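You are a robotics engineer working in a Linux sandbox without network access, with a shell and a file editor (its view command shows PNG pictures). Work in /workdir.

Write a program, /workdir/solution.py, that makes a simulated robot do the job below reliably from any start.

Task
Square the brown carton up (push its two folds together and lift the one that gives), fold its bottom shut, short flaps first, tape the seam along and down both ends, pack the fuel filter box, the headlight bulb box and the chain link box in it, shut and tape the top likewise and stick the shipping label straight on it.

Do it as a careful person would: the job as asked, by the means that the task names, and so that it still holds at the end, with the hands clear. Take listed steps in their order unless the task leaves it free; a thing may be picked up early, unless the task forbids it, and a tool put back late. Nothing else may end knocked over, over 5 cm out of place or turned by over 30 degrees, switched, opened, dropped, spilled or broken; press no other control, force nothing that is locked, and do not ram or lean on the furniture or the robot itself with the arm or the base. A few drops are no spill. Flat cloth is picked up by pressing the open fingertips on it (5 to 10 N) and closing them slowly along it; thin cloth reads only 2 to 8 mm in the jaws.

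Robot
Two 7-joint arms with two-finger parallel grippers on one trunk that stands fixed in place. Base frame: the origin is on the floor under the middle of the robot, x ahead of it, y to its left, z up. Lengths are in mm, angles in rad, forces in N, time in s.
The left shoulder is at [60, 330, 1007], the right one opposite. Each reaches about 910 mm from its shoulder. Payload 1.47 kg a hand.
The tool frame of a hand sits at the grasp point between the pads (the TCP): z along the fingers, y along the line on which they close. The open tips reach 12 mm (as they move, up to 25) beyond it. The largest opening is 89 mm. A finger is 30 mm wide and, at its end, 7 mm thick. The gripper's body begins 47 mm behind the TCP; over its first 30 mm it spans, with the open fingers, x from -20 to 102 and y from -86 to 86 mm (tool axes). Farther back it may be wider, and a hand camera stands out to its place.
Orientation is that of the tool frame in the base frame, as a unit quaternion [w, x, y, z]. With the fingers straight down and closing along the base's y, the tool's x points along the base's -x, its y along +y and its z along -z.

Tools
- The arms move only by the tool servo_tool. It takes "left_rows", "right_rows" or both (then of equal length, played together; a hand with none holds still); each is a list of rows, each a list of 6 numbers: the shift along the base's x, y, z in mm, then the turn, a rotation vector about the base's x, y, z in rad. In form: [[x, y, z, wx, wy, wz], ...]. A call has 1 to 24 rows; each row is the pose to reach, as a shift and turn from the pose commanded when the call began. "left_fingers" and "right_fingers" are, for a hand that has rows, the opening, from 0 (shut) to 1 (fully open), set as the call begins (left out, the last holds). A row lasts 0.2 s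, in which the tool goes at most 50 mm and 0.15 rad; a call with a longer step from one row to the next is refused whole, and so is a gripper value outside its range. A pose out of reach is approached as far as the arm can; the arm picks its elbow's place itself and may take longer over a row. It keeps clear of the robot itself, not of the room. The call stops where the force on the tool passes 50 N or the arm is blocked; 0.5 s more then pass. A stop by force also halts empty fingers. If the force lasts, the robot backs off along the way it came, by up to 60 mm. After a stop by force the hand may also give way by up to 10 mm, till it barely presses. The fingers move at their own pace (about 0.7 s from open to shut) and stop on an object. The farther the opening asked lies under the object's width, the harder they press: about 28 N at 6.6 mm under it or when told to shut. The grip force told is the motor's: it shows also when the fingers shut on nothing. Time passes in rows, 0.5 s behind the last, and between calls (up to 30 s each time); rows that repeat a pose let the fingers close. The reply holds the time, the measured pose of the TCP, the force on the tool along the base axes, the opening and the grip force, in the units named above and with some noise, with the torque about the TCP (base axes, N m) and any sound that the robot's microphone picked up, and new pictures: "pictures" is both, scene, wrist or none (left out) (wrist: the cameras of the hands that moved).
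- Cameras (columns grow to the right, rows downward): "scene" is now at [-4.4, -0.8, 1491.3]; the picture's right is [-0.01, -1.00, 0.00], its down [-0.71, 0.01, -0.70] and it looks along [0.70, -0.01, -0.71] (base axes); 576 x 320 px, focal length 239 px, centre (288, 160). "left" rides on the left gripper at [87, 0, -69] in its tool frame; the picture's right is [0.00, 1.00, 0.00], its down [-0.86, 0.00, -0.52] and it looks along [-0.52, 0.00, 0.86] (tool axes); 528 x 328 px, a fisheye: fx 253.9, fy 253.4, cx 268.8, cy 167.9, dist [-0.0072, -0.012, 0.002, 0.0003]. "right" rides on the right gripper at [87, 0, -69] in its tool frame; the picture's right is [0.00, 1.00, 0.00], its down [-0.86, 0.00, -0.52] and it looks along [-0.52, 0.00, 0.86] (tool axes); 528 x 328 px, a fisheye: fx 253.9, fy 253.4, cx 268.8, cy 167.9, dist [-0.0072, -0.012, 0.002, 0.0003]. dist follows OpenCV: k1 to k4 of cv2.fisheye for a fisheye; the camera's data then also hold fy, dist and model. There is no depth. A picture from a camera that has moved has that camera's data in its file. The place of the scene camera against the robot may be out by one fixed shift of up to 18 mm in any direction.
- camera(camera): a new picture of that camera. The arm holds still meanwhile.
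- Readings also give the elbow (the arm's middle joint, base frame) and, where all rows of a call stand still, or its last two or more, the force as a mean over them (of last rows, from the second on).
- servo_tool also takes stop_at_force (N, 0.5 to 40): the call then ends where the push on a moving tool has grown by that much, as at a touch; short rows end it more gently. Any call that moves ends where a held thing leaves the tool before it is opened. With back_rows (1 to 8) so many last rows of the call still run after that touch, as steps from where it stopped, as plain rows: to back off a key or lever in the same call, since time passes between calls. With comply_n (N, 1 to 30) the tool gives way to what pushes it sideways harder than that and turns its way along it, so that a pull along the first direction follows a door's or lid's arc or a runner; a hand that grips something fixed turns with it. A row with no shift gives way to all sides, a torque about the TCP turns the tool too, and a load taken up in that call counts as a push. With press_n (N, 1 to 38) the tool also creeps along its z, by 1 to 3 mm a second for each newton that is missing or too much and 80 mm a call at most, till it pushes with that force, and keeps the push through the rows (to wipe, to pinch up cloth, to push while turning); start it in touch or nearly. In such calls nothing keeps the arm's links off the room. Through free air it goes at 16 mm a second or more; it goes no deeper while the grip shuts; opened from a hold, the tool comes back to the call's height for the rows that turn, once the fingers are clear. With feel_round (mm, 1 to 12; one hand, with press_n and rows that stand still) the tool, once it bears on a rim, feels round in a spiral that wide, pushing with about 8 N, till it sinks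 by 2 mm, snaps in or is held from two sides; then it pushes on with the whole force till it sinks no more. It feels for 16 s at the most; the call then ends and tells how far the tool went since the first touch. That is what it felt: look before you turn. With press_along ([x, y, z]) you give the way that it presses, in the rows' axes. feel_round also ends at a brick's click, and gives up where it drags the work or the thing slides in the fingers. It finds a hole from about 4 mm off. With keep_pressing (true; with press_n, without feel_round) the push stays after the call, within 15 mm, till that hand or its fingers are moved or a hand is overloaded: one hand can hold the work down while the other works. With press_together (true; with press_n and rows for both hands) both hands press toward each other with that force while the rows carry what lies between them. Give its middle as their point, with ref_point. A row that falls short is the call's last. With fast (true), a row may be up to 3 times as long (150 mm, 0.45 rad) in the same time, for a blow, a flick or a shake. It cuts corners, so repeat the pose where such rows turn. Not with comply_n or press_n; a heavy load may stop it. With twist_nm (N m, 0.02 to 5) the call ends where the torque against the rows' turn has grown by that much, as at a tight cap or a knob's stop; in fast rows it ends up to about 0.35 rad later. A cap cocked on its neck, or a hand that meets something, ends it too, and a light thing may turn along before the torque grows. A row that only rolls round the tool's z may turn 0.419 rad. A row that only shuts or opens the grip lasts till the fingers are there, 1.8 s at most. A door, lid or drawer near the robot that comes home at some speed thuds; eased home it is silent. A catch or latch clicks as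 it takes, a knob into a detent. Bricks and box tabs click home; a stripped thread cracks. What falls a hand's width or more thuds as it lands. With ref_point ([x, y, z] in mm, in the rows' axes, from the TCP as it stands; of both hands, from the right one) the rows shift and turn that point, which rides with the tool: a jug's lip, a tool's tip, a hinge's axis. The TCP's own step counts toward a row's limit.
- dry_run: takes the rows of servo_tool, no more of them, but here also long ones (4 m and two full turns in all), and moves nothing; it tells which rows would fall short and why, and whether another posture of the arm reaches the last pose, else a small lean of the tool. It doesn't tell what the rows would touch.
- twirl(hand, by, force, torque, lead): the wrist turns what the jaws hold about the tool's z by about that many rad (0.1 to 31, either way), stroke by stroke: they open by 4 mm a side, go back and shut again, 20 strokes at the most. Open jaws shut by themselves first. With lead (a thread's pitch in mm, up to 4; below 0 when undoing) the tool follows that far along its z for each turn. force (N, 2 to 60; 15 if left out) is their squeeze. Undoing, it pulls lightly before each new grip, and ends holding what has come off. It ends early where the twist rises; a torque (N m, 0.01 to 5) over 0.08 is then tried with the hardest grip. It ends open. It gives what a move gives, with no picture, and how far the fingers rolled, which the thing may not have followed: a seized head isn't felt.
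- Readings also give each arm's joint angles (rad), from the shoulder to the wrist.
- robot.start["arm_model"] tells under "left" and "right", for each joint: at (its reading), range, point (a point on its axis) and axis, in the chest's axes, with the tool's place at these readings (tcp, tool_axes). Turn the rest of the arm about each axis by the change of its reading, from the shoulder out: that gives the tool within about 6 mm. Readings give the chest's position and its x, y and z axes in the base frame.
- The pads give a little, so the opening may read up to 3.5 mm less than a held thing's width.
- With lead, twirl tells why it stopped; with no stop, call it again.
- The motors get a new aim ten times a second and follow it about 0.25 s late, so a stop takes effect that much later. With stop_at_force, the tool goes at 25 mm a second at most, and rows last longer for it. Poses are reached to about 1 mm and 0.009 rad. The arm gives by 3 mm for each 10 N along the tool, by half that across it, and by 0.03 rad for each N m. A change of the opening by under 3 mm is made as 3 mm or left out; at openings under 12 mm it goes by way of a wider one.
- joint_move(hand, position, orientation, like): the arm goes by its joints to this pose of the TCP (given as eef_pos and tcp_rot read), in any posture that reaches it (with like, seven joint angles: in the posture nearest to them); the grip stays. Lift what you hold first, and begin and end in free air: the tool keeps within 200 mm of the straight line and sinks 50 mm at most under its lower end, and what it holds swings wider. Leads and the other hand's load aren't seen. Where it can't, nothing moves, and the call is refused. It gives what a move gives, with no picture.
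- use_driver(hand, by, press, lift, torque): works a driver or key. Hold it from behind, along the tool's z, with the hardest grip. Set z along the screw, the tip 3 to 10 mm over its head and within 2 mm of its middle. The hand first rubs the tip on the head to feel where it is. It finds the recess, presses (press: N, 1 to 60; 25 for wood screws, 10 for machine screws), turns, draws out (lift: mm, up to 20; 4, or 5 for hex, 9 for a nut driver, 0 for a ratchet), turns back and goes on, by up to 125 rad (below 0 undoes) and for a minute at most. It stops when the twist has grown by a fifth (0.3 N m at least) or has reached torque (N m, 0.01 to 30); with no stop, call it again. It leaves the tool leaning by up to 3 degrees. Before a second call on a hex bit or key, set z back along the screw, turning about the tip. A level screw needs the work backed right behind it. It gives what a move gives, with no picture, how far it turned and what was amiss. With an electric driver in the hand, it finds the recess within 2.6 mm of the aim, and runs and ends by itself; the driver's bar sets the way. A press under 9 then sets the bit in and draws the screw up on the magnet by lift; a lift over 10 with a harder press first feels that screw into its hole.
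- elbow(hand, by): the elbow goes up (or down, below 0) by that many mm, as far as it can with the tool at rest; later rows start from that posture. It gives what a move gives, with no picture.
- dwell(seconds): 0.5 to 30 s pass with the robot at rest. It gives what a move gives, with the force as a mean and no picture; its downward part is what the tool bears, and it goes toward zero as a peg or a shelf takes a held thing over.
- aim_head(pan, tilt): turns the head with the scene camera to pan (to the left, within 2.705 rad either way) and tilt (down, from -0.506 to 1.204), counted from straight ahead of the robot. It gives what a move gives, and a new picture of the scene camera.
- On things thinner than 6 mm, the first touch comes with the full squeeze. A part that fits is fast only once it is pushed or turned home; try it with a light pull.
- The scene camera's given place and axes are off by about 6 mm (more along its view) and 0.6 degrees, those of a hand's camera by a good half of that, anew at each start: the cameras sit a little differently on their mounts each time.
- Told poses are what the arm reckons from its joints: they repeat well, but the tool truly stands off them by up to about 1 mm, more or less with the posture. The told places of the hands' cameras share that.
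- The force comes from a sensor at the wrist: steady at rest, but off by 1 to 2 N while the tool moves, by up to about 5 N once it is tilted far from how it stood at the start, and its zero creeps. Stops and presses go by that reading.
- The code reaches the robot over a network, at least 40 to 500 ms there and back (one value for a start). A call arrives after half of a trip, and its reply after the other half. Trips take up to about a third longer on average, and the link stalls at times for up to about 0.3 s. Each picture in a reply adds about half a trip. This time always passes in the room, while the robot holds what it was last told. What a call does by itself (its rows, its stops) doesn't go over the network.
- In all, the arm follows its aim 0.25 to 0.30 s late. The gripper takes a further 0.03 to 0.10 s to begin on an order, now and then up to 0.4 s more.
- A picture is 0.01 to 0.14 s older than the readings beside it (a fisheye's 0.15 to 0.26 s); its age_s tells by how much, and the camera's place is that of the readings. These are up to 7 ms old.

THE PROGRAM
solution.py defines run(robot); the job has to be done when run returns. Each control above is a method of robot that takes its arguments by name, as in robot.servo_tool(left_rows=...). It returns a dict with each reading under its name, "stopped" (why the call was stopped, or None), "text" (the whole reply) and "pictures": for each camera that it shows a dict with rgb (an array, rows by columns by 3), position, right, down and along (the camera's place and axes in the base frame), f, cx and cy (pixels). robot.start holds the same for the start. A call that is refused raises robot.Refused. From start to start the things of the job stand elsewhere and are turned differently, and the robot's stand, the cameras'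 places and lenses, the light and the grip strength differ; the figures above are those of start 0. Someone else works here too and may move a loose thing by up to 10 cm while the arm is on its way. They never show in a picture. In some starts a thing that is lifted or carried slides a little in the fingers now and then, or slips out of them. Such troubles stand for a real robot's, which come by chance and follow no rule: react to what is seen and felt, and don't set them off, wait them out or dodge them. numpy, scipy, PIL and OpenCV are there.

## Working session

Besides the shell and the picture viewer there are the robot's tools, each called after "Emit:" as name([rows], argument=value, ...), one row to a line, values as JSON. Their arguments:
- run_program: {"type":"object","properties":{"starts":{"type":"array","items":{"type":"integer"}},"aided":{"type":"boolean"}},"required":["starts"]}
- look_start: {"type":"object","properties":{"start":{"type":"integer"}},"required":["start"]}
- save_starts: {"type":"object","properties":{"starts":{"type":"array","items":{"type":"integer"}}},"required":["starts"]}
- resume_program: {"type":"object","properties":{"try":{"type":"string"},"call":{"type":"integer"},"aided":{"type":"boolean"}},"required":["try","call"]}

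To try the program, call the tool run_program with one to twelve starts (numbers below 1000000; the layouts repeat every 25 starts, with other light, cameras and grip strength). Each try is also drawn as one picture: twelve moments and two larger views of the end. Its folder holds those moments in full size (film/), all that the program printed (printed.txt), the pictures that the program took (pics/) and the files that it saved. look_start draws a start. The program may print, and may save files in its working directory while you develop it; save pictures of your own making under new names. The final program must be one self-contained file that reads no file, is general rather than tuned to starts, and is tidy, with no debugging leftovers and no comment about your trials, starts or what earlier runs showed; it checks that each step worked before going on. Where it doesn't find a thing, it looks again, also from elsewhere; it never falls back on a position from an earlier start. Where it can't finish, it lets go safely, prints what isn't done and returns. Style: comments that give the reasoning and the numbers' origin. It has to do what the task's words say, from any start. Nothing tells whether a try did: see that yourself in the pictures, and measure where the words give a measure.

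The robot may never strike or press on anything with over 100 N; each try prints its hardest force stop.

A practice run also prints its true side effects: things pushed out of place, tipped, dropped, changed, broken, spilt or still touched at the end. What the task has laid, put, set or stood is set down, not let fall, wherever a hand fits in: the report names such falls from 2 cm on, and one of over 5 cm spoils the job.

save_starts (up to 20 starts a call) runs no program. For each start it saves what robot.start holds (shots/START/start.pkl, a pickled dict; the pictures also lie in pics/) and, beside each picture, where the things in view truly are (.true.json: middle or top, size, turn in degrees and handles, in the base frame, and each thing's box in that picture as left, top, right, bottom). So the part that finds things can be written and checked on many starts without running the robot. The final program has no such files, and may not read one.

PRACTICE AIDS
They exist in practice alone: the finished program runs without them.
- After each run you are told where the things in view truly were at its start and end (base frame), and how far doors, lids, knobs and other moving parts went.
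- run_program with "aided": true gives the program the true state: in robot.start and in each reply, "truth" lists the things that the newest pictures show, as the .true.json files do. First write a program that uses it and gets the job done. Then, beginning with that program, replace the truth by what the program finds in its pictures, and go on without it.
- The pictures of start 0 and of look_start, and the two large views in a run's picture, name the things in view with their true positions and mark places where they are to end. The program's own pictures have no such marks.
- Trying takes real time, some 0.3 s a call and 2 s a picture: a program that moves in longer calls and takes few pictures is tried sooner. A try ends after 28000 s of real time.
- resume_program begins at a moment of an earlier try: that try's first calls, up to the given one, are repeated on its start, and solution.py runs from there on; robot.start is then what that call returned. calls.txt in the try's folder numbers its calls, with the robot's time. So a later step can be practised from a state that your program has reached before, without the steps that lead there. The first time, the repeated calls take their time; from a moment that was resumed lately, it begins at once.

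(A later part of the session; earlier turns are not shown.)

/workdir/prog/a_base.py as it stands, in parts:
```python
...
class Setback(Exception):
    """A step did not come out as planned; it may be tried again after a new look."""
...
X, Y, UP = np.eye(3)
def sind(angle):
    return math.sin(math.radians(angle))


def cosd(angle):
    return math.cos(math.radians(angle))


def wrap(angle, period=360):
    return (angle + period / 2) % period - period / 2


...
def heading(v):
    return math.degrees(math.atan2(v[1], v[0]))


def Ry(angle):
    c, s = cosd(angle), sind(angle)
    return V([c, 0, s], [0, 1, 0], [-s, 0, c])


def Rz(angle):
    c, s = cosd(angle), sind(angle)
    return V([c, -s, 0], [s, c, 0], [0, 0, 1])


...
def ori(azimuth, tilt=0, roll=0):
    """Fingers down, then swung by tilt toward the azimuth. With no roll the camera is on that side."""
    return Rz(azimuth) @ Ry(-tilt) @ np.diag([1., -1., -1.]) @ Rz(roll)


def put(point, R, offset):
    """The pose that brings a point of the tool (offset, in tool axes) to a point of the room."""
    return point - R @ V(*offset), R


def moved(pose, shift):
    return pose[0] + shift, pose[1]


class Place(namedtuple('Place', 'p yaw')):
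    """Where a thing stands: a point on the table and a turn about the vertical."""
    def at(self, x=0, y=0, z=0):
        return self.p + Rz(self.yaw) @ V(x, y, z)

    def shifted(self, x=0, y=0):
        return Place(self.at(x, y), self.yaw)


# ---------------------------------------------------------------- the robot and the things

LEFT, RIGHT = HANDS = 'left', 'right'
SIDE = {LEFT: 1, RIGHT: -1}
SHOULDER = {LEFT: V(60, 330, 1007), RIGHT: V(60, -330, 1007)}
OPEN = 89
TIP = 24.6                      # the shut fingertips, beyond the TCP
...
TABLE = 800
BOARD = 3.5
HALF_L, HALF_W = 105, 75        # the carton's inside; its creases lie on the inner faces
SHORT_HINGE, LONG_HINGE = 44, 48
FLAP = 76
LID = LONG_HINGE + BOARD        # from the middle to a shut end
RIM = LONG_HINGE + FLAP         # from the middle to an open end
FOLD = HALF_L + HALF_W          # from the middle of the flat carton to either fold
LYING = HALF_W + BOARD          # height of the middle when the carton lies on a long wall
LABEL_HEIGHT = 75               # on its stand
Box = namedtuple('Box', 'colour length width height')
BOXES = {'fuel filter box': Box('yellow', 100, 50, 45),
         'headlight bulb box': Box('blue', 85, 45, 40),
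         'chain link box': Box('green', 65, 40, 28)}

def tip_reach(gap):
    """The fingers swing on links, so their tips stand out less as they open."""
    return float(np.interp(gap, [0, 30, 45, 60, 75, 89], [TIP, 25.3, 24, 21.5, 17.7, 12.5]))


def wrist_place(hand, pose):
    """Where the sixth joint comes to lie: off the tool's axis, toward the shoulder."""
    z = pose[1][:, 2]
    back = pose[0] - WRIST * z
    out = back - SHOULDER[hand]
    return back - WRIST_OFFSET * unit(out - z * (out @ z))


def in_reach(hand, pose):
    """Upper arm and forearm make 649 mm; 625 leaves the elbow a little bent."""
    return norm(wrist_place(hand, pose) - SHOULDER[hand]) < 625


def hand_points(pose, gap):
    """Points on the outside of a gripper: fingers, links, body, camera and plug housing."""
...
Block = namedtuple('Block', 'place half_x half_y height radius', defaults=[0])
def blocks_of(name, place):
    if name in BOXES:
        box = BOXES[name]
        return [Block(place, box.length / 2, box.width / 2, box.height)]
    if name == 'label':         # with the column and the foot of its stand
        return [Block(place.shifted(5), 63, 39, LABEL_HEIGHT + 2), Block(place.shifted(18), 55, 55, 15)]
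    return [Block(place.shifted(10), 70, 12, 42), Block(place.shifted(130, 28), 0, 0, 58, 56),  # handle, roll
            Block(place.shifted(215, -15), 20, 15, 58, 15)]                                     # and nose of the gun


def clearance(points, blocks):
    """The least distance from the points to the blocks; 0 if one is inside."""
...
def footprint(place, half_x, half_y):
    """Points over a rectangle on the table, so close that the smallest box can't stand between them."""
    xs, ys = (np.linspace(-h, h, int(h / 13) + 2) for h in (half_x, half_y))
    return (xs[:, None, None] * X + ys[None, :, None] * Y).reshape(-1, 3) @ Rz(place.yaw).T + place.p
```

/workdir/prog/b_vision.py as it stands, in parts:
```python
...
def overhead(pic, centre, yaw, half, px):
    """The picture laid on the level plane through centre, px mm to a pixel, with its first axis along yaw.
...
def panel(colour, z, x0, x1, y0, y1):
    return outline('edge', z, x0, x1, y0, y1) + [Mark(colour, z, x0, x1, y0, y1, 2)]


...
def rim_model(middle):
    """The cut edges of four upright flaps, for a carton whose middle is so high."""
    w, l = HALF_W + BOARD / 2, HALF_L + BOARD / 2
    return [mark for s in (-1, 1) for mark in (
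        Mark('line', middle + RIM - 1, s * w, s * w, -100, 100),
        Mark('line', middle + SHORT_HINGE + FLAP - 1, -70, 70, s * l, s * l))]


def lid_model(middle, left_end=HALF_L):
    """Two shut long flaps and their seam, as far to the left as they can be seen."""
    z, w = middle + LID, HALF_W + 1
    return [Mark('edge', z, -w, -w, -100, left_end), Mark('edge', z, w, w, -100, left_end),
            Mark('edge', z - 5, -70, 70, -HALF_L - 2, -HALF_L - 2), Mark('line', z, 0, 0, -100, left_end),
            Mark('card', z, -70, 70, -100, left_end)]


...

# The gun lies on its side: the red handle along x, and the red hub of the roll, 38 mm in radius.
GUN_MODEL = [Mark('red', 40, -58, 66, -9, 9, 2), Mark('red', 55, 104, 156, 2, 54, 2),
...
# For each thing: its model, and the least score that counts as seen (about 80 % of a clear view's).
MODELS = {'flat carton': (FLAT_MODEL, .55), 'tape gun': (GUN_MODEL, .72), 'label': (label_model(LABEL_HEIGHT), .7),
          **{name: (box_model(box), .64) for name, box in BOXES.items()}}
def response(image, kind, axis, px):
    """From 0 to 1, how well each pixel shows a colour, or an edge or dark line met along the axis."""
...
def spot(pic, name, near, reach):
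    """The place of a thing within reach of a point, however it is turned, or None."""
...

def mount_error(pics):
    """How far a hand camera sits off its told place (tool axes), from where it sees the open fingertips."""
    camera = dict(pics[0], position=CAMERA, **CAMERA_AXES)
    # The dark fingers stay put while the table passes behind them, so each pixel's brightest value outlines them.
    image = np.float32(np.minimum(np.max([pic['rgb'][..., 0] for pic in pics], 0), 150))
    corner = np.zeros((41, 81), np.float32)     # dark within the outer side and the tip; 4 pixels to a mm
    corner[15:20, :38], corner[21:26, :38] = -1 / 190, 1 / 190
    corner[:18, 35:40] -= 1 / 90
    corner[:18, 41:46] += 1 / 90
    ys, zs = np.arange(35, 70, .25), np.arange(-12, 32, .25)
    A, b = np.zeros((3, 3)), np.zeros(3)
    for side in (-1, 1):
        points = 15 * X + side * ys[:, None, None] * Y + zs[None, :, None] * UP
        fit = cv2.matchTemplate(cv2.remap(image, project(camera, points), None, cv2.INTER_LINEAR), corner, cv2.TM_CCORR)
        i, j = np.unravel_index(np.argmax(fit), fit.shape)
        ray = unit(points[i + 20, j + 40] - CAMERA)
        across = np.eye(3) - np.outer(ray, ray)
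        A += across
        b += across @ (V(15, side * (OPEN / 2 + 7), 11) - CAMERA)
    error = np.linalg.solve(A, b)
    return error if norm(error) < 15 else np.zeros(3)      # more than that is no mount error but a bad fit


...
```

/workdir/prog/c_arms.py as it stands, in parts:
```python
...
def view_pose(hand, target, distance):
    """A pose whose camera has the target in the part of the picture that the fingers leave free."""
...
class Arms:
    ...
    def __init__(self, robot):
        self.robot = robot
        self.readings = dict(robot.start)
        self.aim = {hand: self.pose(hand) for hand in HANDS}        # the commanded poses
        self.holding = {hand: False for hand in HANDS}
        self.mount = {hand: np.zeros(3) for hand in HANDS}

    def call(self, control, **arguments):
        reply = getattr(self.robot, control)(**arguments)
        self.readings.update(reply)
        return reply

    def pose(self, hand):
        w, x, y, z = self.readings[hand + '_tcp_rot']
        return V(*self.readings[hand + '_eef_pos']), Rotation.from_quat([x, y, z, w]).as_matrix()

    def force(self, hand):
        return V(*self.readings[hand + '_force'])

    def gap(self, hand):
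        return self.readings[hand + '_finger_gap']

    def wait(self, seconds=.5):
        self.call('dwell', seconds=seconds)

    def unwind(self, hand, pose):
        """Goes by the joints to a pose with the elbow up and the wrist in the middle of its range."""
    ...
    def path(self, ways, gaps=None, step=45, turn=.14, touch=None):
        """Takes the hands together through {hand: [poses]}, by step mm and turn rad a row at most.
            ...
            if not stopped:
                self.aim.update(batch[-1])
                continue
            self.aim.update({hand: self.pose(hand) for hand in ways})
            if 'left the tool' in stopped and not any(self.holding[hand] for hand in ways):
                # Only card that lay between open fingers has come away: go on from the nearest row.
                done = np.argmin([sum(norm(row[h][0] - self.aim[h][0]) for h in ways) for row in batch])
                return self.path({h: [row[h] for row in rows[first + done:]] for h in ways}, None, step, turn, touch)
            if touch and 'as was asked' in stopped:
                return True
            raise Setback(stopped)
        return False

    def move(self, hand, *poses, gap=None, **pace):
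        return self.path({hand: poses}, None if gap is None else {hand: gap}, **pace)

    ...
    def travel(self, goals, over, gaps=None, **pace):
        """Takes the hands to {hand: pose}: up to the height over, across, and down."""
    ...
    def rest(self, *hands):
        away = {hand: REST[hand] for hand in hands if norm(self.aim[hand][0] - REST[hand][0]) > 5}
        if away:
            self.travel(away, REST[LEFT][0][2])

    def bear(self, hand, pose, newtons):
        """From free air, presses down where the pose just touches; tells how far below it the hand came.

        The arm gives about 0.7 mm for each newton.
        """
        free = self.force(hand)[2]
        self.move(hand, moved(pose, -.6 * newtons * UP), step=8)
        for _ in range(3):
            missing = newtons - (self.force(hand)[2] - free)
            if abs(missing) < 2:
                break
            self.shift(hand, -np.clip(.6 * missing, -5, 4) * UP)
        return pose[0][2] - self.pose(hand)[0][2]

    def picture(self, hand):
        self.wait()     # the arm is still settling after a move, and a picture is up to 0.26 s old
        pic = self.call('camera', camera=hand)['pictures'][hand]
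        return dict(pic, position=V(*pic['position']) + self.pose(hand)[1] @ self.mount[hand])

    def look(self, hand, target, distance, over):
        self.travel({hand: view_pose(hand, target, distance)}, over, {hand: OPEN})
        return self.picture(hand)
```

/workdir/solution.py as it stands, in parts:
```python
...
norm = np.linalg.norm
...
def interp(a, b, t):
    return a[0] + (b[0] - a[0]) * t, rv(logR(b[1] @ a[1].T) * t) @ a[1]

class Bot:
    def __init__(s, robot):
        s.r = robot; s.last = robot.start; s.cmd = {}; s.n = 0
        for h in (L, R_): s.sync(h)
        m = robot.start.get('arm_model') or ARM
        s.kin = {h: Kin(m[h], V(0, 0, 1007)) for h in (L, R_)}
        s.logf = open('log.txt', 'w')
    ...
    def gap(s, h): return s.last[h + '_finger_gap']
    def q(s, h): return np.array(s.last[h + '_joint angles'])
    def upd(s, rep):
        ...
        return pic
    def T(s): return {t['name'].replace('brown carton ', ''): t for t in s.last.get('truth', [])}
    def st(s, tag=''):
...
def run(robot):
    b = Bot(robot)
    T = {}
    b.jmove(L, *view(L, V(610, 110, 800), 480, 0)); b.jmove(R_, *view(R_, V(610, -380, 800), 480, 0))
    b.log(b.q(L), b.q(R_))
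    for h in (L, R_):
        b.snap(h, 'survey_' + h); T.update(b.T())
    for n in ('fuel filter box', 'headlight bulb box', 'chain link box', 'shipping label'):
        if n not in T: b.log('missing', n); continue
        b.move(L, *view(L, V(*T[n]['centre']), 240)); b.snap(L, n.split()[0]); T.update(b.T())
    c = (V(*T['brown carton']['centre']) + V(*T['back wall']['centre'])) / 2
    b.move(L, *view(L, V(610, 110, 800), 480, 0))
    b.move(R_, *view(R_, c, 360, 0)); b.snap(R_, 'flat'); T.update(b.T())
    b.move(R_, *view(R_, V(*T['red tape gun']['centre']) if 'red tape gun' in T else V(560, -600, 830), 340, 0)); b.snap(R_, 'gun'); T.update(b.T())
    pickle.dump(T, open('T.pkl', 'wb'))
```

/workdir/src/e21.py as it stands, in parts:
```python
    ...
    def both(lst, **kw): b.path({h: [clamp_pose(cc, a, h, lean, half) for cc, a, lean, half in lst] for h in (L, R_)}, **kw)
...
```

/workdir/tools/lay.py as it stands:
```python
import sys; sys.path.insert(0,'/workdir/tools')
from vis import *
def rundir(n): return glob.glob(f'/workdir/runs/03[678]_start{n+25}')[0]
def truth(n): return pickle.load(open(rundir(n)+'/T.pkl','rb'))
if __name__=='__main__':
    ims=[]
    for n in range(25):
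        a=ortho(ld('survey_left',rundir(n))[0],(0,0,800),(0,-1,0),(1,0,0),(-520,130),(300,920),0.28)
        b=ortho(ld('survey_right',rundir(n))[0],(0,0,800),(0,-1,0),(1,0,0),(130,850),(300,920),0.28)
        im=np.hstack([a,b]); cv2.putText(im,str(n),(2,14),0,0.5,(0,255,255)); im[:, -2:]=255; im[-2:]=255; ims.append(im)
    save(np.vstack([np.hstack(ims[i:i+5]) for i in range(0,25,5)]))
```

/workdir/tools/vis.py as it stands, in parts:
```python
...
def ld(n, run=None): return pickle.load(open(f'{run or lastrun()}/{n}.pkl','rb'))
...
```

View /workdir/tmp/m.png

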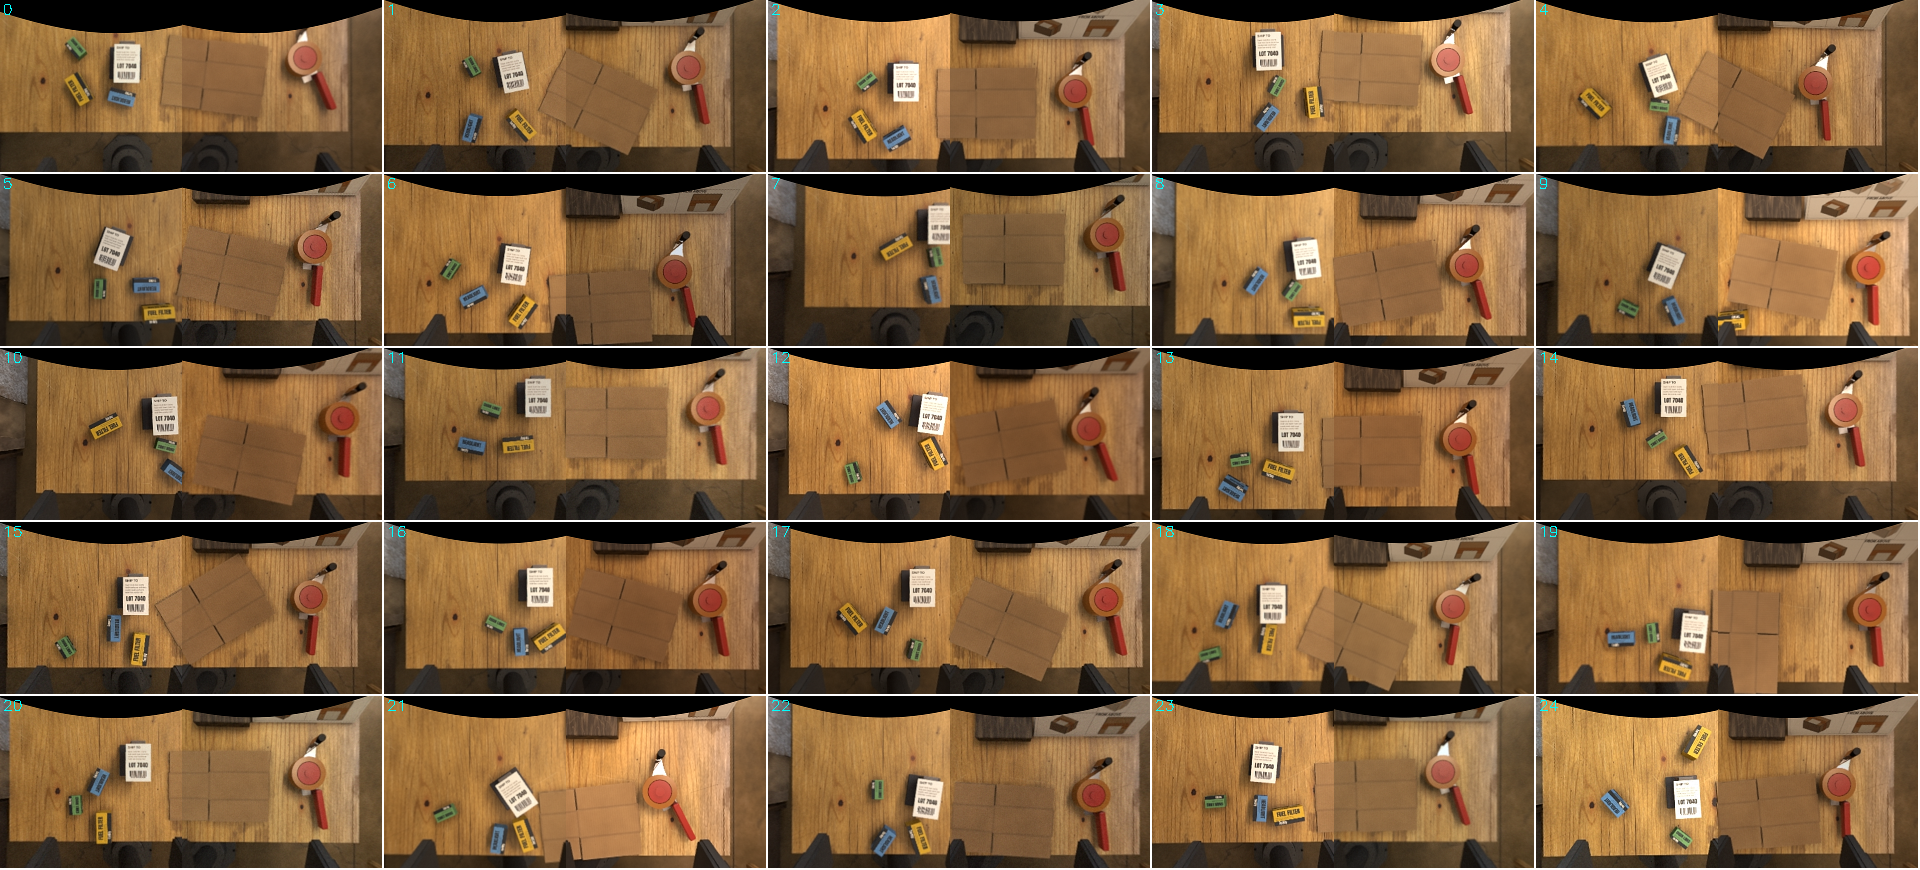

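```bash
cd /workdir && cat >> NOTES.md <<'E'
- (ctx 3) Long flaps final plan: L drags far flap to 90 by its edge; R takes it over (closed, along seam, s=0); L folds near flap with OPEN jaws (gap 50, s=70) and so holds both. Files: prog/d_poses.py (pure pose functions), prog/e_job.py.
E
cat > prog/d_poses.py <<'E'
# ---------------------------------------------------------------- how the hands meet the work

SLIDE = 100                     # the carton is slid right as it opens, so that its overbend needs no more room
STOP = FOLD + 7                 # where the left fingers wait for the left fold
LEANS = -65, 25                 # of the hands in a quarter turn; so their cameras stay above the label
GUN_GRIP = V(35, 0, 33)         # the TCP on the handle, close to the gun's weight
ROLLER = V(237, -33, 29.5) - GUN_GRIP

# In the carton the gripper (its gap + 83 mm wide) fits only on the middle line, so two boxes lie end to end and
# the smallest on top. The tilt, and the grip off the box's middle, keep camera and plug housing off the flaps.
Slot = namedtuple('Slot', 'y floor tilt grip')
SLOTS = {'fuel filter box': Slot(-47, 2 * BOARD, 25, -14),
         'headlight bulb box': Slot(54, 2 * BOARD, 0, 19),
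         'chain link box': Slot(48, 2 * BOARD + 40, 0, 13)}


def drag_pose(flat):
    return put(flat.at(z=3 * BOARD), ori(0, 10), (-15, 0, tip_reach(OPEN)))


def swung(flat, end, angle):
    """Pushed sideways near one end (+1 or -1), a sheet turns about a point 80 mm beyond its middle."""
    return Place(flat.at(y=-80 * end), flat.yaw + angle).shifted(y=80 * end)


def swing_pose(flat, end, sense, back=0):
    """Shut fingers against the flap tips near one end, on the side from which they turn the carton in this sense."""
    return put(flat.at(end * sense * (RIM + 14 + back), 155 * end, 2.5), ori(0), (0, 0, TIP))


def squaring_poses(flat, angle, squeeze):
    """Both hands at the folds, with the short walls raised by the angle.

    The folds only give if they are pushed at the height of their creases, so each hand bears with one edge of a
    tilted fingertip. The right jaws are a little open, so that they straddle their fold as it rises.
    """
    stop = STOP - np.interp(angle, [25, 85], [0, SLIDE])
    tilt, height = np.interp(angle, [25, 85], [14, 42]), np.interp(angle, [25, 85], [BOARD, 15])
    radius = 2 * HALF_W - squeeze
    fold = flat.at(0, stop - 2 * HALF_L - radius * cosd(angle), max(BOARD + radius * sind(angle), 9.5))
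    return {LEFT: put(flat.at(0, stop, height), ori(flat.yaw - 90, tilt, -90), (0, 7, TIP)),
            RIGHT: put(fold, ori(flat.yaw + 90, np.interp(angle, [60, 100], [15, 6]), 90), (0, 12.5, tip_reach(25)))}


def clamp_poses(point, yaw, lean, half):
    """Shut fingertips against both short walls, half mm to either side of a point. Their 30 mm edges turn the carton."""
    turn = Rz(yaw) @ Ry(lean)
    return {hand: put(point + turn @ Y * side * half, turn @ ori(-90 * side, 45, -90 * side), (0, 7 * side, TIP))
            for hand, side in SIDE.items()}


def on_flap(middle, inward, angle, radius, aside=0):
    """A point on the outside of the flap that folds toward inward (carton axes), radius mm from its crease."""
    crease = LONG_HINGE * UP - HALF_W * inward if inward[0] else SHORT_HINGE * UP - HALF_L * inward
    along, outward = cosd(angle) * UP + sind(angle) * inward, sind(angle) * UP - cosd(angle) * inward
    return middle.at(*crease + radius * along + BOARD * outward + aside * (Y if inward[0] else X))


def pressing(point, azimuth, tilt, gap=0, finger=0):
    """The lower edge of tilted fingertips on a point: the middle of the jaws, or the inner face of one (+1, -1)."""
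    return put(point, ori(azimuth, tilt), (-15, finger * gap / 2, tip_reach(gap)))


def box_grasp(box, place, tilt, grip, floor=0):
    """The fingertips just below the middle of a box, with the camera toward its yaw."""
    return put(place.at(grip, 0, floor + box.height / 2 - 2), ori(place.yaw, tilt), (0, 0, tip_reach(box.width)))


def slot_pose(carton, name, above=0):
    """The left hand with a box in or above its slot. High up it leans back, to stay within reach."""
    slot = SLOTS[name]
    place = Place(carton.at(y=slot.y), carton.yaw - 90)
    lean = np.interp(slot.floor + above, [100, 190], [0, 15 if slot.y > 0 else 0])
    return box_grasp(BOXES[name], place.shifted(lean), slot.tilt + lean, slot.grip, slot.floor + above)


def gun_grasp(gun):
    """Tilted 45 degrees, the wrist has the range for the whole stroke."""
    return gun.at(*GUN_GRIP), ori(gun.yaw, 45)


def gun_pose(roller, yaw, pitch):
    """The right hand with the gun's roller at a point and its handle pitch degrees above the way it travels."""
    nose = -(cosd(pitch) * Y + sind(pitch) * UP)
    axes = Rz(yaw) @ np.column_stack([nose, np.cross(-X, nose), -X])
    return roller - axes @ ROLLER, axes @ ori(0, 45)


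def tape_stroke():
    """(roller's middle, surface normal, pitch) in carton axes: up the right end, along the seam and down the left end.

    The roller is 12.5 mm in radius and the creases are notched, so it rounds a corner on an arc of 18 mm.
    The gun's plate clears the first wall from a pitch of 85 on, and the last one up to 45.
    """
    def point(y, z, slope, pitch):
        normal = sind(slope) * Y + cosd(slope) * UP
        return V(0, y, z) + 18 * normal, normal, pitch
    return ([point(-103, z, -90, 100) for z in (-4, 8, 22, 36)]
            + [point(-103, 46, slope, 85 - slope / 6) for slope in range(-90, 1, 15)]
            + [point(y, 46, 0, np.interp(y, [-30, 10, 85], [85, 78, 40])) for y in range(-90, 91, 15)]
            + [point(103, 46, slope, 40) for slope in range(0, 91, 15)]
            + [point(103, z, 90, 40) for z in (40, 32, 20, 8, -4)])


def label_grasp(label, height, tilt, skew, roll, back=0):
    """Nearly level jaws 18 mm over the label's near end, skew degrees off its length."""
    R = ori(label.yaw + skew, tilt, roll)
    return put(label.at(-39, 0, height), R, (0, 0, TIP + back))

E
cat > prog/e_job.py <<'E'
# ---------------------------------------------------------------- the job

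FLAT, GUN, LABEL = 'flat carton', 'tape gun', 'label'

# From where the table is searched: each hand's own half first, then the rest of what it can see.
STATIONS = {LEFT: [V(610, 110, TABLE), V(560, -100, TABLE), V(680, 300, TABLE)],
            RIGHT: [V(610, -380, TABLE), V(580, -620, TABLE), V(560, -120, TABLE)]}


def together(stages):
    return {hand: [stage[hand] for stage in stages] for hand in stages[0]}


class Job(Arms):
    def __init__(self, robot):
        super().__init__(robot)
        self.places = {}            # the loose things on the table, as last seen
        self.carton = None          # once it is squared
        self.height = 0             # of the carton's top
        self.near_edge = self.left_edge = None
        self.bench = None           # where the carton is worked on
        self.lid_held = False

    # ------------------------------------------------------------ finding things and room

    def over(self):
        """A height of the TCP at which the fingers, and a box in them, pass over everything."""
        return TABLE + max(self.height, LABEL_HEIGHT) + 75

    def survey(self):
        for hand, names in ((LEFT, [*BOXES, LABEL]), (RIGHT, [FLAT, GUN])):
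            station = STATIONS[hand][0]
            self.unwind(hand, view_pose(hand, station, 480))
            pic = self.picture(hand)
            if hand == LEFT:
                self.near_edge, self.left_edge = table_edges(pic, station)
            for name in names:
                place = spot(pic, name, station, 330)
                if place:
                    self.places[name] = place
        for hand, names in ((LEFT, [*BOXES, LABEL]), (RIGHT, [FLAT, GUN])):
            self.rest(OTHER[hand])
            for name in names:
                self.locate(name)

    def locate(self, name):
        """Looks closely where a thing was last seen, and searches the table if it isn't there."""
        hand, distance = (RIGHT, 370) if name in (FLAT, GUN) else (LEFT, 320)
        place = self.places.get(name)
        for station in [None, *STATIONS[hand]]:
            if station is not None:
                place = spot(self.look(hand, station, 480, self.over()), name, station, 330)
            if place:
                place = spot(self.look(hand, place.p, distance, self.over()), name, place.p, 120)
            if place:
                self.places[name] = place
                return place
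        raise Setback(f'the {name} is nowhere to be seen')

    def measure(self, hand, model, target, distance, least, what):
        """Looks at the carton, which has to fit the model, and notes its place."""
        pic = self.look(hand, target, distance, self.over())
        for reach, spread in ((25, 8), (125, 40)):
            score, place = match(pic, model, self.carton, reach, spread)
            if score > least:
                self.carton = place
                return pic
        raise Setback(f'the carton is not seen {what}')

    def blocks(self, names):
        return [block for name in names if name in self.places for block in blocks_of(name, self.places[name])]

    def others(self, name):
        """All that stands about one thing."""
        blocks = self.blocks(set(self.places) - {name})
        if self.carton:
            blocks.append(Block(self.carton, HALF_W + BOARD, HALF_L + BOARD, self.height))
        return blocks

    def find_room(self, wish, points, stages, feet):
        """The place nearest to wish for some work, and the points that it needs free there.

        For the work at wish, points are what the carton sweeps, stages the hands' poses, and feet the points that
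        have to be over the table. Label and gun must be clear; a box can be moved, which counts as 50 mm of way.
        """
        points = np.vstack([points] + [hand_points(pose, 25) for stage in stages for pose in stage.values()])
        fixed, boxes = self.blocks([LABEL, GUN]), self.blocks(BOXES)
        least, best = math.inf, None
        for shift in sorted((V(x, y, 0) for x, y in itertools.product(range(-250, 251, 10), repeat=2)), key=norm):
            if norm(shift) >= least:
                break
            if min(foot[0] for foot in feet) + shift[0] < self.near_edge:
                continue
            if not all(in_reach(hand, moved(pose, shift)) for stage in stages for hand, pose in stage.items()):
                continue
            free = clearance(points + shift, fixed)
            cost = norm(shift) + 8 * max(15 - free, 0) + 50 * sum(clearance(points + shift, [box]) < 10 for box in boxes)
            if free > 0 and cost < least:
                least, best = cost, shift
        if best is None:
            raise Setback('there is no room to work')
        return Place(wish.p + best, wish.yaw), points + best

    def clear_away(self, points):
        """Parks the boxes that stand among the points; tells whether there were any."""
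        names = [name for name in BOXES if clearance(points, self.blocks([name])) < 10]
        for name in sorted(names, key=lambda name: -self.places[name].p[1]):
            self.park(name, points)
        return bool(names)

    # ------------------------------------------------------------ picking and setting down

    def close_in(self, hand, name, grasp, hover):
        """Hovers over a thing until it is seen where it was expected: someone may have moved it meanwhile."""
        model, least = MODELS[name]
        for _ in range(4):
            expected = self.places[name]
            self.travel({hand: moved(grasp(), hover * UP)}, self.over(), {hand: OPEN})
            score, place = match(self.picture(hand), model, expected, 14, 6)
            if score > least - .05:
                self.places[name] = place
                if norm(place.p - expected.p) < 8:
                    return
            else:
                self.locate(name)
        raise Setback(f'the {name} is not where it was seen')

    def box_grip(self, name, ways):
        """Of the ways (turn, tilt, grip) to hold a box, the one with the most room: (pose, opening, way), or None."""
        box, place, blocks = BOXES[name], self.places[name], self.others(name)
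        best, most = None, -math.inf
        for (turn, tilt, grip), play in itertools.product(ways, (24, 12)):
            pose = box_grasp(box, Place(place.p, place.yaw + turn), tilt, grip)
            opening = (box.length if turn % 180 else box.width) + play
            twist = abs(wrap(place.yaw + turn - heading(place.p - SHOULDER[LEFT])))
            free = clearance(hand_points(pose, opening), blocks)
            merit = min(free, 15) + play / 2 - twist / 20 - tilt / 10
            if opening <= OPEN and twist < 125 and free > 3 and in_reach(LEFT, moved(pose, 80 * UP)) and merit > most:
                best, most = (pose, opening, (turn, tilt, grip)), merit
        return best

    def pick_box(self, name, ways):
        def plan():
            found = self.box_grip(name, ways)
            if not found:
                raise Setback(f'the fingers have no room at the {name}')
            return found
        self.rest(RIGHT)
        self.close_in(LEFT, name, lambda: plan()[0], 80)
        pose, opening, way = plan()
        self.move(LEFT, moved(pose, 80 * UP), gap=opening)
        if self.move(LEFT, pose, touch=5):
            raise Setback(f'the fingers met something above the {name}')
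        self.take(LEFT, name, BOXES[name].length if way[0] % 180 else BOXES[name].width)
        return way

    def take(self, hand, name, width):
        """Shuts the jaws and lifts; their gap has to be the thing's width, less what the pads give."""
        self.grip(hand, 0)
        if abs(self.gap(hand) + 1.5 - width) > 4:
            self.grip(hand, min(width + 20, OPEN))
            raise Setback(f'the jaws missed the {name}')
        self.holding[hand] = self.aim[hand]
        self.shift(hand, 80 * UP, step=15)

    def set_down(self, hand, pose, play):
        """Lowers the held thing till it is borne, and opens the jaws by play. It may have slid down in them."""
        self.wait()
        self.move(hand, moved(pose, 10 * UP), touch=4) or self.move(hand, moved(pose, -8 * UP), step=2, touch=3)
        if self.pose(hand)[0][2] - pose[0][2] > 18:
            raise Setback('something is in the way of setting down')
        self.holding[hand] = None
        self.grip(hand, min(self.gap(hand) + play, OPEN))

    def park(self, name, keep_free):
        """Moves a box to an open spot on the left of the table, lengthwise to the arm."""
        box, blocks = BOXES[name], self.others(name)

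        def merit(place):
            room = min(clearance(footprint(place, box.length / 2, box.width / 2), blocks),
                       clearance(keep_free, blocks_of(name, place)))
            return min(room, 70) - norm(place.p - V(500, 250, TABLE)) / 20
        spots = [Place(V(x, y, TABLE), 0) for x in np.arange(self.near_edge + 65, 690, 20)
                 for y in np.arange(60, self.left_edge - 50, 20)]
        target = max(spots, key=merit)
        turn, tilt, grip = self.pick_box(name, list(itertools.product((0, 90, 180, 270), (0, 20, 40), (0, -15))))
        pose = box_grasp(box, Place(target.p, -(turn % 180)), tilt, grip)
        self.travel({LEFT: moved(pose, 30 * UP)}, self.over(), step=30)
        self.set_down(LEFT, pose, 20)
        self.places[name] = target
        self.shift(LEFT, 60 * UP)

    # ------------------------------------------------------------ squaring up

    def room_to_square(self, flat):
        stages = [squaring_poses(flat, angle, squeeze) for angle, squeeze in ((0, -22), (25, 0), (45, 0), (65, 0), (85, 0))]
        stages.append(clamp_poses(flat.at(0, STOP - SLIDE - HALF_L, LYING), flat.yaw, LEANS[0], 130))
        feet = [flat.at(-30, y) for y in (-FOLD - 25, FOLD + 25)]
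        return self.find_room(flat, footprint(flat, RIM, FOLD + 5), stages, feet)

    def room_to_swing(self, flat, end, angle):
        places = [swung(flat, end, angle * part) for part in (0, .5, 1)]
        stages = [{RIGHT: swing_pose(place, end, np.sign(angle), 15)} for place in places]
        return self.find_room(flat, np.vstack([footprint(place, RIM + 5, FOLD + 5) for place in places]), stages,
                              [place.p - 90 * X for place in places])

    def lay_out(self):
        """Slides and turns the flat carton till its bottom faces the robot and both hands get at its folds."""
        for _ in range(20):
            self.rest(LEFT)
            flat = self.locate(FLAT)
            angle = np.clip(-flat.yaw, -30, 30) if abs(flat.yaw) > 33 else 0
            end = -1 if flat.yaw < 0 else 1     # the end nearer to the robot
            target, needed = self.room_to_swing(flat, end, angle) if angle else self.room_to_square(flat)
            half_way = Place((flat.p + target.p) / 2, flat.yaw)
            if self.clear_away(np.vstack([needed, footprint(half_way, RIM, FOLD)])):
                continue
            if norm(target.p - flat.p) > 5:
                # Fingers grip card better than the table does, but it lags by about a seventh of the way.
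                self.travel({RIGHT: moved(drag_pose(flat), 12 * UP)}, self.over())
                self.bear(RIGHT, drag_pose(flat), 7)
                self.shift(RIGHT, 1.15 * (target.p - flat.p), step=8)
            elif angle:
                sense = np.sign(angle)
                start = swing_pose(flat, end, sense, 15)
                self.travel({RIGHT: moved(start, 20 * UP)}, self.over(), {RIGHT: 0})
                self.move(RIGHT, start, *(swing_pose(swung(flat, end, a), end, sense) for a in np.linspace(0, angle, 5)), step=8)
            else:
                return flat
            self.shift(RIGHT, 40 * UP, step=15)
        raise Setback('the flat carton does not follow the fingers')

    def square(self):
        flat = self.lay_out()
        start = squaring_poses(flat, 0, -18)
        self.travel({hand: moved(pose, 20 * UP) for hand, pose in start.items()}, self.over(), {LEFT: 0, RIGHT: 0})
        level = {}      # the creases are met to a millimetre only if each hand has felt the table
        for hand in HANDS:
            self.shift(hand, -36 * UP, step=2, touch=2)
            level[hand] = hand_points(self.pose(hand), 0)[:, 2].min() - TABLE
            if abs(level[hand]) > 3:
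                raise Setback('a finger did not come down beside the carton')

        def poses(angle, squeeze):
            return {hand: moved(pose, level[hand] * UP) for hand, pose in squaring_poses(flat, angle, squeeze).items()}
        self.path(together([poses(0, -18)]))
        self.grip(RIGHT, 25)
        idle = self.force(RIGHT)
        # The arms give way: 22 mm of squeeze make the 15 to 20 N under which the fold starts to rise.
        self.path(together([poses(0, 22)]), step=4)
        self.path(together([poses(angle, 22) for angle in (5, 8, 12, 18, 25)]), step=3)
        if norm(self.force(RIGHT) - idle) < 4:
            raise Setback('the fold did not give')
        self.path(together([poses(a, np.interp(a, [25, 60], [22, 5])) for a in range(30, 86, 5)]), step=8)
        self.shift(LEFT, flat.at(0, 110, 170) - flat.p)
        # Creases spring back by some 48 degrees, so the walls are bent to 135, which is as far as they go.
        self.move(RIGHT, *(poses(a, 4)[RIGHT] for a in range(95, 136, 10)), step=8)
        self.wait(2)
        self.move(RIGHT, *(poses(a, 4)[RIGHT] for a in (125, 115, 105, 95, 90)), step=8)
        self.shift(RIGHT, flat.at(0, -10, 40) - flat.p, step=8)
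        self.carton, self.height = flat.shifted(y=STOP - SLIDE - HALF_L), 2 * LYING
        self.rest(LEFT)
        self.measure(RIGHT, TUBE_MODEL, self.carton.at(z=self.height), 300, .5, 'squared up')
        del self.places[FLAT]

    # ------------------------------------------------------------ turning the carton

    def find_bench(self):
        """Where the carton can be turned, folded, packed and taped; at best midway in both arms' ranges."""
        wish = Place(V(500, -180, TABLE), 0)
        stages = [clamp_poses(wish.at(z=LYING), 0, lean, 130) for lean in LEANS]
        stages += [{LEFT: slot_pose(wish, 'headlight bulb box', 100)}, {LEFT: self.far_flap_pose(wish.raised(RIM), 0, 15)}]
        swept = np.vstack([footprint(wish, 130, HALF_L + 10), footprint(wish, 35, 165)])      # by the carton and by the gun
        return self.find_room(wish, swept, stages, [wish.at(-88)])

    def quarter_turn(self, before, after, grip=0):
        """Tips the carton's near side up and sets it on the bench. Its middle goes from one height to the other.

        The fingers end grip mm above the middle, so that the hands stay off the table.
        """
        def poses(place, height, lean, half):
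            return clamp_poses(place.at(*height * UP + Ry(lean - LEANS[1]) @ UP * grip), place.yaw, lean, half)
        wide, tight, high = 130, 101, 175       # 7.5 mm of squeeze a side make 8 N; the corners swing 147 mm wide
        first, last = LEANS
        self.travel(poses(self.carton, before, first, wide), TABLE + before + 60, {LEFT: 0, RIGHT: 0})
        idle = self.force(LEFT) - self.force(RIGHT)
        self.path(together([poses(self.carton, before, first, tight)]), step=5)
        self.path(together([poses(self.carton, high, first, tight), poses(self.bench, high, first, tight)]
                           + [poses(self.bench, high, lean, tight) for lean in range(first + 15, last + 1, 15)]
                           + [poses(self.bench, after + 12, last, tight)]), step=18, turn=.1)
        held = norm(self.force(LEFT) - self.force(RIGHT) - idle) > 7
        self.path(together([poses(self.bench, after - 1, last, tight)]), step=3)
        self.path(together([poses(self.bench, after - 1, last, wide)]), step=6)
        self.carton = self.bench
        if not held:
            raise Setback('the carton was not between the hands')

    def stand_up(self):
        self.bench, needed = self.find_bench()
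        if self.clear_away(needed):
            self.rest(LEFT)
            self.measure(RIGHT, TUBE_MODEL, self.carton.at(z=self.height), 300, .5, 'squared up')
        self.spread()
        self.quarter_turn(LYING, RIM)
        self.height = 2 * RIM
        self.spread()

    def spread(self):
        """Both hands above the carton's two ends."""
        self.travel(clamp_poses(self.carton.at(z=self.height + 20), self.carton.yaw, -25, 160), self.over() - 40, {LEFT: 0, RIGHT: 0})

    def turn_over(self):
        self.spread()
        self.quarter_turn(RIM, LYING)
        self.quarter_turn(LYING, LID, 25)
        self.height = LID + RIM
        self.spread()

    # ------------------------------------------------------------ folding

    def measure_rim(self, height):
        self.rest(LEFT)
        return self.measure(RIGHT, rim_model(height), self.carton.at(z=height + RIM), 230, .3, 'standing open')

    @staticmethod
    def far_flap_pose(middle, angle, above):
        """The 30 mm edge of the shut left fingers across the far flap's tip."""
        return put(on_flap(middle, -X, angle, FLAP, 65) + above * UP, ori(middle.yaw - 90, 38, -90), (0, -7, TIP))

    def fold(self, height):
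        """Folds the upper four flaps of the carton, whose middle is so high; the left hand then holds them.

        A flap takes 4 N and the carton weighs 1 N, so every push is balanced by the other hand or comes from above.
        Flaps spring half way back, so each is held until the next one covers it.
        """
        self.measure_rim(height)
        middle, yaw = self.carton.raised(height), self.carton.yaw

        def left_short(angle):      # the fingertips' end face rolls over the flap from its upper edge to its lower one
            upper = angle < 32
            point = on_flap(middle, -Y, angle, np.interp(angle, [32, 90], [68, 56]) - (0 if upper else 30))
            return put(point, ori(yaw - 90, 58), (15 if upper else -15, 0, TIP))

        def right_short(angle):     # one finger folds this flap, and the other comes down on the left one
            return pressing(on_flap(middle, Y, angle, HALF_L - OPEN / 2, -12), yaw, 10, OPEN, 1)
        self.travel({LEFT: left_short(-12), RIGHT: right_short(-12)}, self.over(), {LEFT: 0, RIGHT: OPEN})
        idle = self.force(RIGHT)[2]
        self.path({LEFT: [left_short(a) for a in (0, 15, 30, 45, 60, 75, 90, 90, 90, 90)],
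                   RIGHT: [right_short(a) for a in (0, 15, 30, 42, 48, 52, 56, 70, 82, 95)]}, step=6)
        if self.force(RIGHT)[2] - idle < 1.5:
            raise Setback('the short flaps are not under the fingers')

        # The far flap is pressed on its edge and drawn in by friction; from 45 degrees on it keeps the short ones down.
        self.shift(LEFT, middle.at(0, 40, 110) - middle.p)
        self.move(LEFT, self.far_flap_pose(middle, 0, 30), self.far_flap_pose(middle, 0, 8))
        depths = {0: 12, 10: 12, 22: 10, 30: 8, 38: 6, 45: 5, 60: 4, 75: 4, 90: 8}
        self.move(LEFT, *(self.far_flap_pose(middle, a, -depth) for a, depth in depths.items() if a <= 45), step=4)
        self.shift(RIGHT, 110 * UP, step=15)
        self.move(LEFT, *(self.far_flap_pose(middle, a, -depth) for a, depth in depths.items() if a > 45), step=6)
        far = pressing(middle.at(28, -5, LID), yaw + 90, 50)
        self.travel({RIGHT: moved(far, 15 * UP)}, self.over() - 30, {RIGHT: 0})
        if abs(self.bear(RIGHT, far, 15)) > 7:
            raise Setback('the far flap is not down')

        # One left finger folds the near flap, and the other comes down on the far one.
        def near(angle):
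            return pressing(on_flap(middle, X, angle, HALF_W - 24, 70), yaw - 90, 45, 48, 1)
        self.travel({LEFT: near(-12)}, self.over() - 20, {LEFT: 48})
        idle = self.force(LEFT)[2]
        self.move(LEFT, *(near(a) for a in range(0, 91, 15)), step=6)
        self.hold_lid(near(90), idle)
        self.shift(RIGHT, middle.at(0, -60, 60) - middle.p)
        self.height = height + LID

    def hold_lid(self, pose, idle=None):
        if abs(self.bear(LEFT, pose, 15, idle)) > 5:
            raise Setback('the flaps are not shut')
        self.lid_held = True

    # ------------------------------------------------------------ taping

    def pick_gun(self):
        self.close_in(RIGHT, GUN, lambda: gun_grasp(self.places[GUN]), 130)
        pose = gun_grasp(self.places[GUN])
        self.move(RIGHT, moved(pose, 60 * UP), gap=60)
        if self.move(RIGHT, pose, touch=6) and self.pose(RIGHT)[0][2] > pose[0][2] + 4:
            raise Setback('the fingers met something above the tape gun')
        self.take(RIGHT, GUN, 23)

    def put_back(self, hand):
        """Returns the held thing to where it was taken from."""
        pose = self.holding[hand]
        self.travel({hand: moved(pose, 40 * UP)}, max(self.over(), self.aim[hand][0][2]), step=30, turn=.1)
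        self.set_down(hand, pose, 35 if hand == RIGHT else 12)
        self.shift(hand, 80 * UP)

    def tape(self, height):
        self.measure(RIGHT, lid_model(height, 20), self.carton.at(0, -90, height + LID), 260, .4, 'shut')
        middle, yaw = self.carton.raised(height), self.carton.yaw
        self.pick_gun()
        self.travel({RIGHT: gun_pose(middle.at(0, -260, 110), yaw, 70)}, middle.p[2] + 290, step=30, turn=.1)

        # What the gun's own weight does to the force and to the arm, at both ends of its range of pitch.
        idle, sag = {}, {}
        for pitch, roller in ((40, middle.at(0, -330, 110)), (100, middle.at(0, -150, -4))):
            self.move(RIGHT, gun_pose(roller, yaw, pitch), step=30, turn=.1)
            self.wait()
            idle[pitch], sag[pitch] = self.force(RIGHT), self.pose(RIGHT)[0] - self.aim[RIGHT][0]
        error = np.zeros(3)         # of the carton's and the roller's places, as felt so far

        def roll_to(point, normal, pitch):
            """Tape sticks only where the roller presses, but over 5 N twist the gun in the jaws: keep to 4 N."""
            part = (pitch - 40) / 60
            across = cosd(pitch) * UP - sind(pitch) * Y
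            give = .4 * normal + 1.0 * (normal @ across) * across      # mm per N; across the handle the wrist bends too
            for _ in range(6):
                roller = middle.at(*point + error - 4 * give) - part * sag[100] - (1 - part) * sag[40]
                self.move(RIGHT, gun_pose(roller, yaw, pitch), step=4, turn=.06)
                push = (self.force(RIGHT) - part * idle[100] - (1 - part) * idle[40]) @ Rz(yaw) @ normal
                error[:] += np.clip(.7 * (push - 4) * (give @ normal), -3, 3) * normal
                if 2.5 < push < 8:
                    return
            raise Setback('the roller lost the carton')

        for point, normal, pitch in tape_stroke():
            roll_to(point, normal, pitch)
            if point[1] == -30:
                # The tape holds the flaps now. The left hand makes way, but has to keep the carton from tipping.
                aside = pressing(middle.at(-55, 10, LID), yaw - 45, 65)
                lifted = moved(self.aim[LEFT], middle.at(0, 10, 35) - middle.p)
                self.move(LEFT, lifted, moved(lifted, middle.at(-70) - middle.p), step=15)
                self.move(LEFT, moved(aside, 15 * UP), gap=0)
                self.hold_lid(aside)
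        for pitch in (46, 52, 56):  # raising the handle brings the blade to the tape
            self.move(RIGHT, gun_pose(middle.at(*point + error - 4 * normal) - sag[40], yaw, pitch), turn=.05)
            if 'snap' in self.heard:
                break
        self.move(RIGHT, gun_pose(middle.at(0, 140, 20), yaw, 55), gun_pose(middle.at(0, 140, 110), yaw, 60), step=12)
        self.move(RIGHT, gun_pose(middle.at(0, -260, 110), yaw, 70), step=30)
        self.put_back(RIGHT)
        self.shift(LEFT, 50 * UP, step=15)
        self.lid_held = False
        self.rest(LEFT)
        self.check_tape(height)

    def check_tape(self, height):
        self.measure(RIGHT, lid_model(height), self.carton.at(z=height + LID), 260, .3, 'shut')

    # ------------------------------------------------------------ packing

    def pack(self, name):
        slot = SLOTS[name]
        self.measure_rim(LID)
        ways = [(turn, slot.tilt, slot.grip) for turn in (0, 180)]
        if not self.box_grip(name, ways):
            self.park(name, footprint(self.carton, HALF_W, HALF_L))
        self.pick_box(name, ways)
        above = [slot_pose(self.carton, name, z - slot.floor) for z in (205, 190, 145, 100)]
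        self.travel({LEFT: above[0]}, self.over(), step=30)
        if self.move(LEFT, *above[1:], touch=4):
            raise Setback(f'the {name} met the carton')
        self.set_down(LEFT, slot_pose(self.carton, name), 9)
        del self.places[name]
        self.move(LEFT, *above[::-1], step=15)

    # ------------------------------------------------------------ labelling

    def label_way(self):
        """The (skew, roll) of the pinch that keeps the level hand and its wrist farthest from the carton."""
        label, blocks = self.places[LABEL], self.others(LABEL)

        def merit(way):
            poses = [label_grasp(label, LABEL_HEIGHT, 75, *way, back) for back in (0, 35)]
            hand = clearance(np.vstack([hand_points(pose, 24) for pose in poses]), blocks)
            wrist = clearance(V(*(wrist_place(LEFT, pose) for pose in poses)), blocks) - 65
            return min(hand, wrist, 25) - abs(way[0]) / 4 - abs(label.yaw + way[0]) / 10 + (way[1] > 0)
        return max(itertools.product(range(-40, 41, 10), (90, -90)), key=merit)

    def stick_label(self):
        self.rest(RIGHT)
        label = self.locate(LABEL)
        label = self.places[LABEL] = Place(label.p, wrap(label.yaw, 180))
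        way = self.label_way()
        self.unwind(LEFT, label_grasp(label, LABEL_HEIGHT + 160, 75, *way, 35))
        self.move(LEFT, label_grasp(label, LABEL_HEIGHT - 6, 75, *way, 35), gap=24, step=20)
        self.move(LEFT, label_grasp(label, LABEL_HEIGHT - 2, 75, *way), step=8)
        self.grip(LEFT, 0)
        self.shift(LEFT, 40 * UP, step=4)
        self.shift(LEFT, 120 * UP, step=20)

        # The label's far end droops and lands first. Its near end sticks to the lower finger, so the right hand
        # pins it to the carton while the left one slides off.
        target, top = Place(self.carton.p, self.carton.yaw - 90), 2 * LID
        self.move(LEFT, label_grasp(target, top + 130, 70, *way), step=25, turn=.1)
        self.move(LEFT, label_grasp(target, top + 60, 70, *way), step=20)

        def pat(y, above=0):
            return pressing(self.carton.at(0, y, top + above), self.carton.yaw + 90, 35, 30)
        self.travel({RIGHT: pat(-110, 40)}, self.over(), {RIGHT: 30})
        self.move(LEFT, label_grasp(target, top + 14, 70, *way), step=6)
        self.move(RIGHT, pat(-30, 25))
        self.move(RIGHT, pat(-30, -7), step=8)
        self.move(LEFT, label_grasp(target, top + 18, 70, *way), gap=13)
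        self.move(LEFT, label_grasp(target.shifted(-36), top + 18, 70, *way), step=6)
        self.move(LEFT, label_grasp(target.shifted(-110), top + 120, 70, *way))
        self.move(RIGHT, pat(-30, 8), *(pat(y, above) for y in (5, 45) for above in (8, -6, 8)), pat(0, 60), step=15)

    # ------------------------------------------------------------ the whole

    def let_go(self):
        """Frees the hands without dropping or dragging anything."""
        for hand in (RIGHT, LEFT):
            self.aim[hand] = self.pose(hand)
            self.shift(hand, max(self.over() - self.aim[hand][0][2], 30) * UP, step=15)
            if self.holding[hand] and self.gap(hand) > 10:
                self.put_back(hand)
            self.holding[hand] = None
            self.rest(hand)
        self.lid_held = False

    def steps(self):
        return [('find the things', self.survey),
                ('square the carton up', self.square),
                ('stand it bottom up', self.stand_up),
                ('fold the bottom shut', lambda: self.fold(RIM)),
                ('tape the bottom', lambda: self.tape(RIM)),
                ('turn the carton over', self.turn_over),
                *((f'pack the {name}', lambda name=name: self.pack(name)) for name in BOXES),
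                ('fold the top shut', lambda: self.fold(LID)),
                ('tape the top', lambda: self.tape(LID)),
                ('stick the label on', self.stick_label)]


def run(robot):
    job = Job(robot)
    steps = job.steps()
    for number, (name, step) in enumerate(steps):
        for _ in range(3):
            try:
                step()
                break
            except (Setback, robot.Refused) as why:
                print(f'Could not {name}: {why}')
                job.let_go()
        else:
            print('Not done: ' + '; '.join(name for name, _ in steps[number:]))
            return
    print('The carton is packed, taped and labelled.')
E
python3 - <<'E'
import re
def sub(f,a,b):
    s=open(f).read(); assert s.count(a)==1,(f,a,s.count(a)); open(f,'w').write(s.replace(a,b))
A='/workdir/prog/a_base.py';B='/workdir/prog/b_vision.py';C='/workdir/prog/c_arms.py'
sub(A,"""        return Place(self.at(x, y), self.yaw)
""","""        return Place(self.at(x, y), self.yaw)

    def raised(self, z):
        return Place(self.at(z=z), self.yaw)
""")
sub(A,"SIDE = {LEFT: 1, RIGHT: -1}\n","SIDE = {LEFT: 1, RIGHT: -1}\nOTHER = {LEFT: RIGHT, RIGHT: LEFT}\n")
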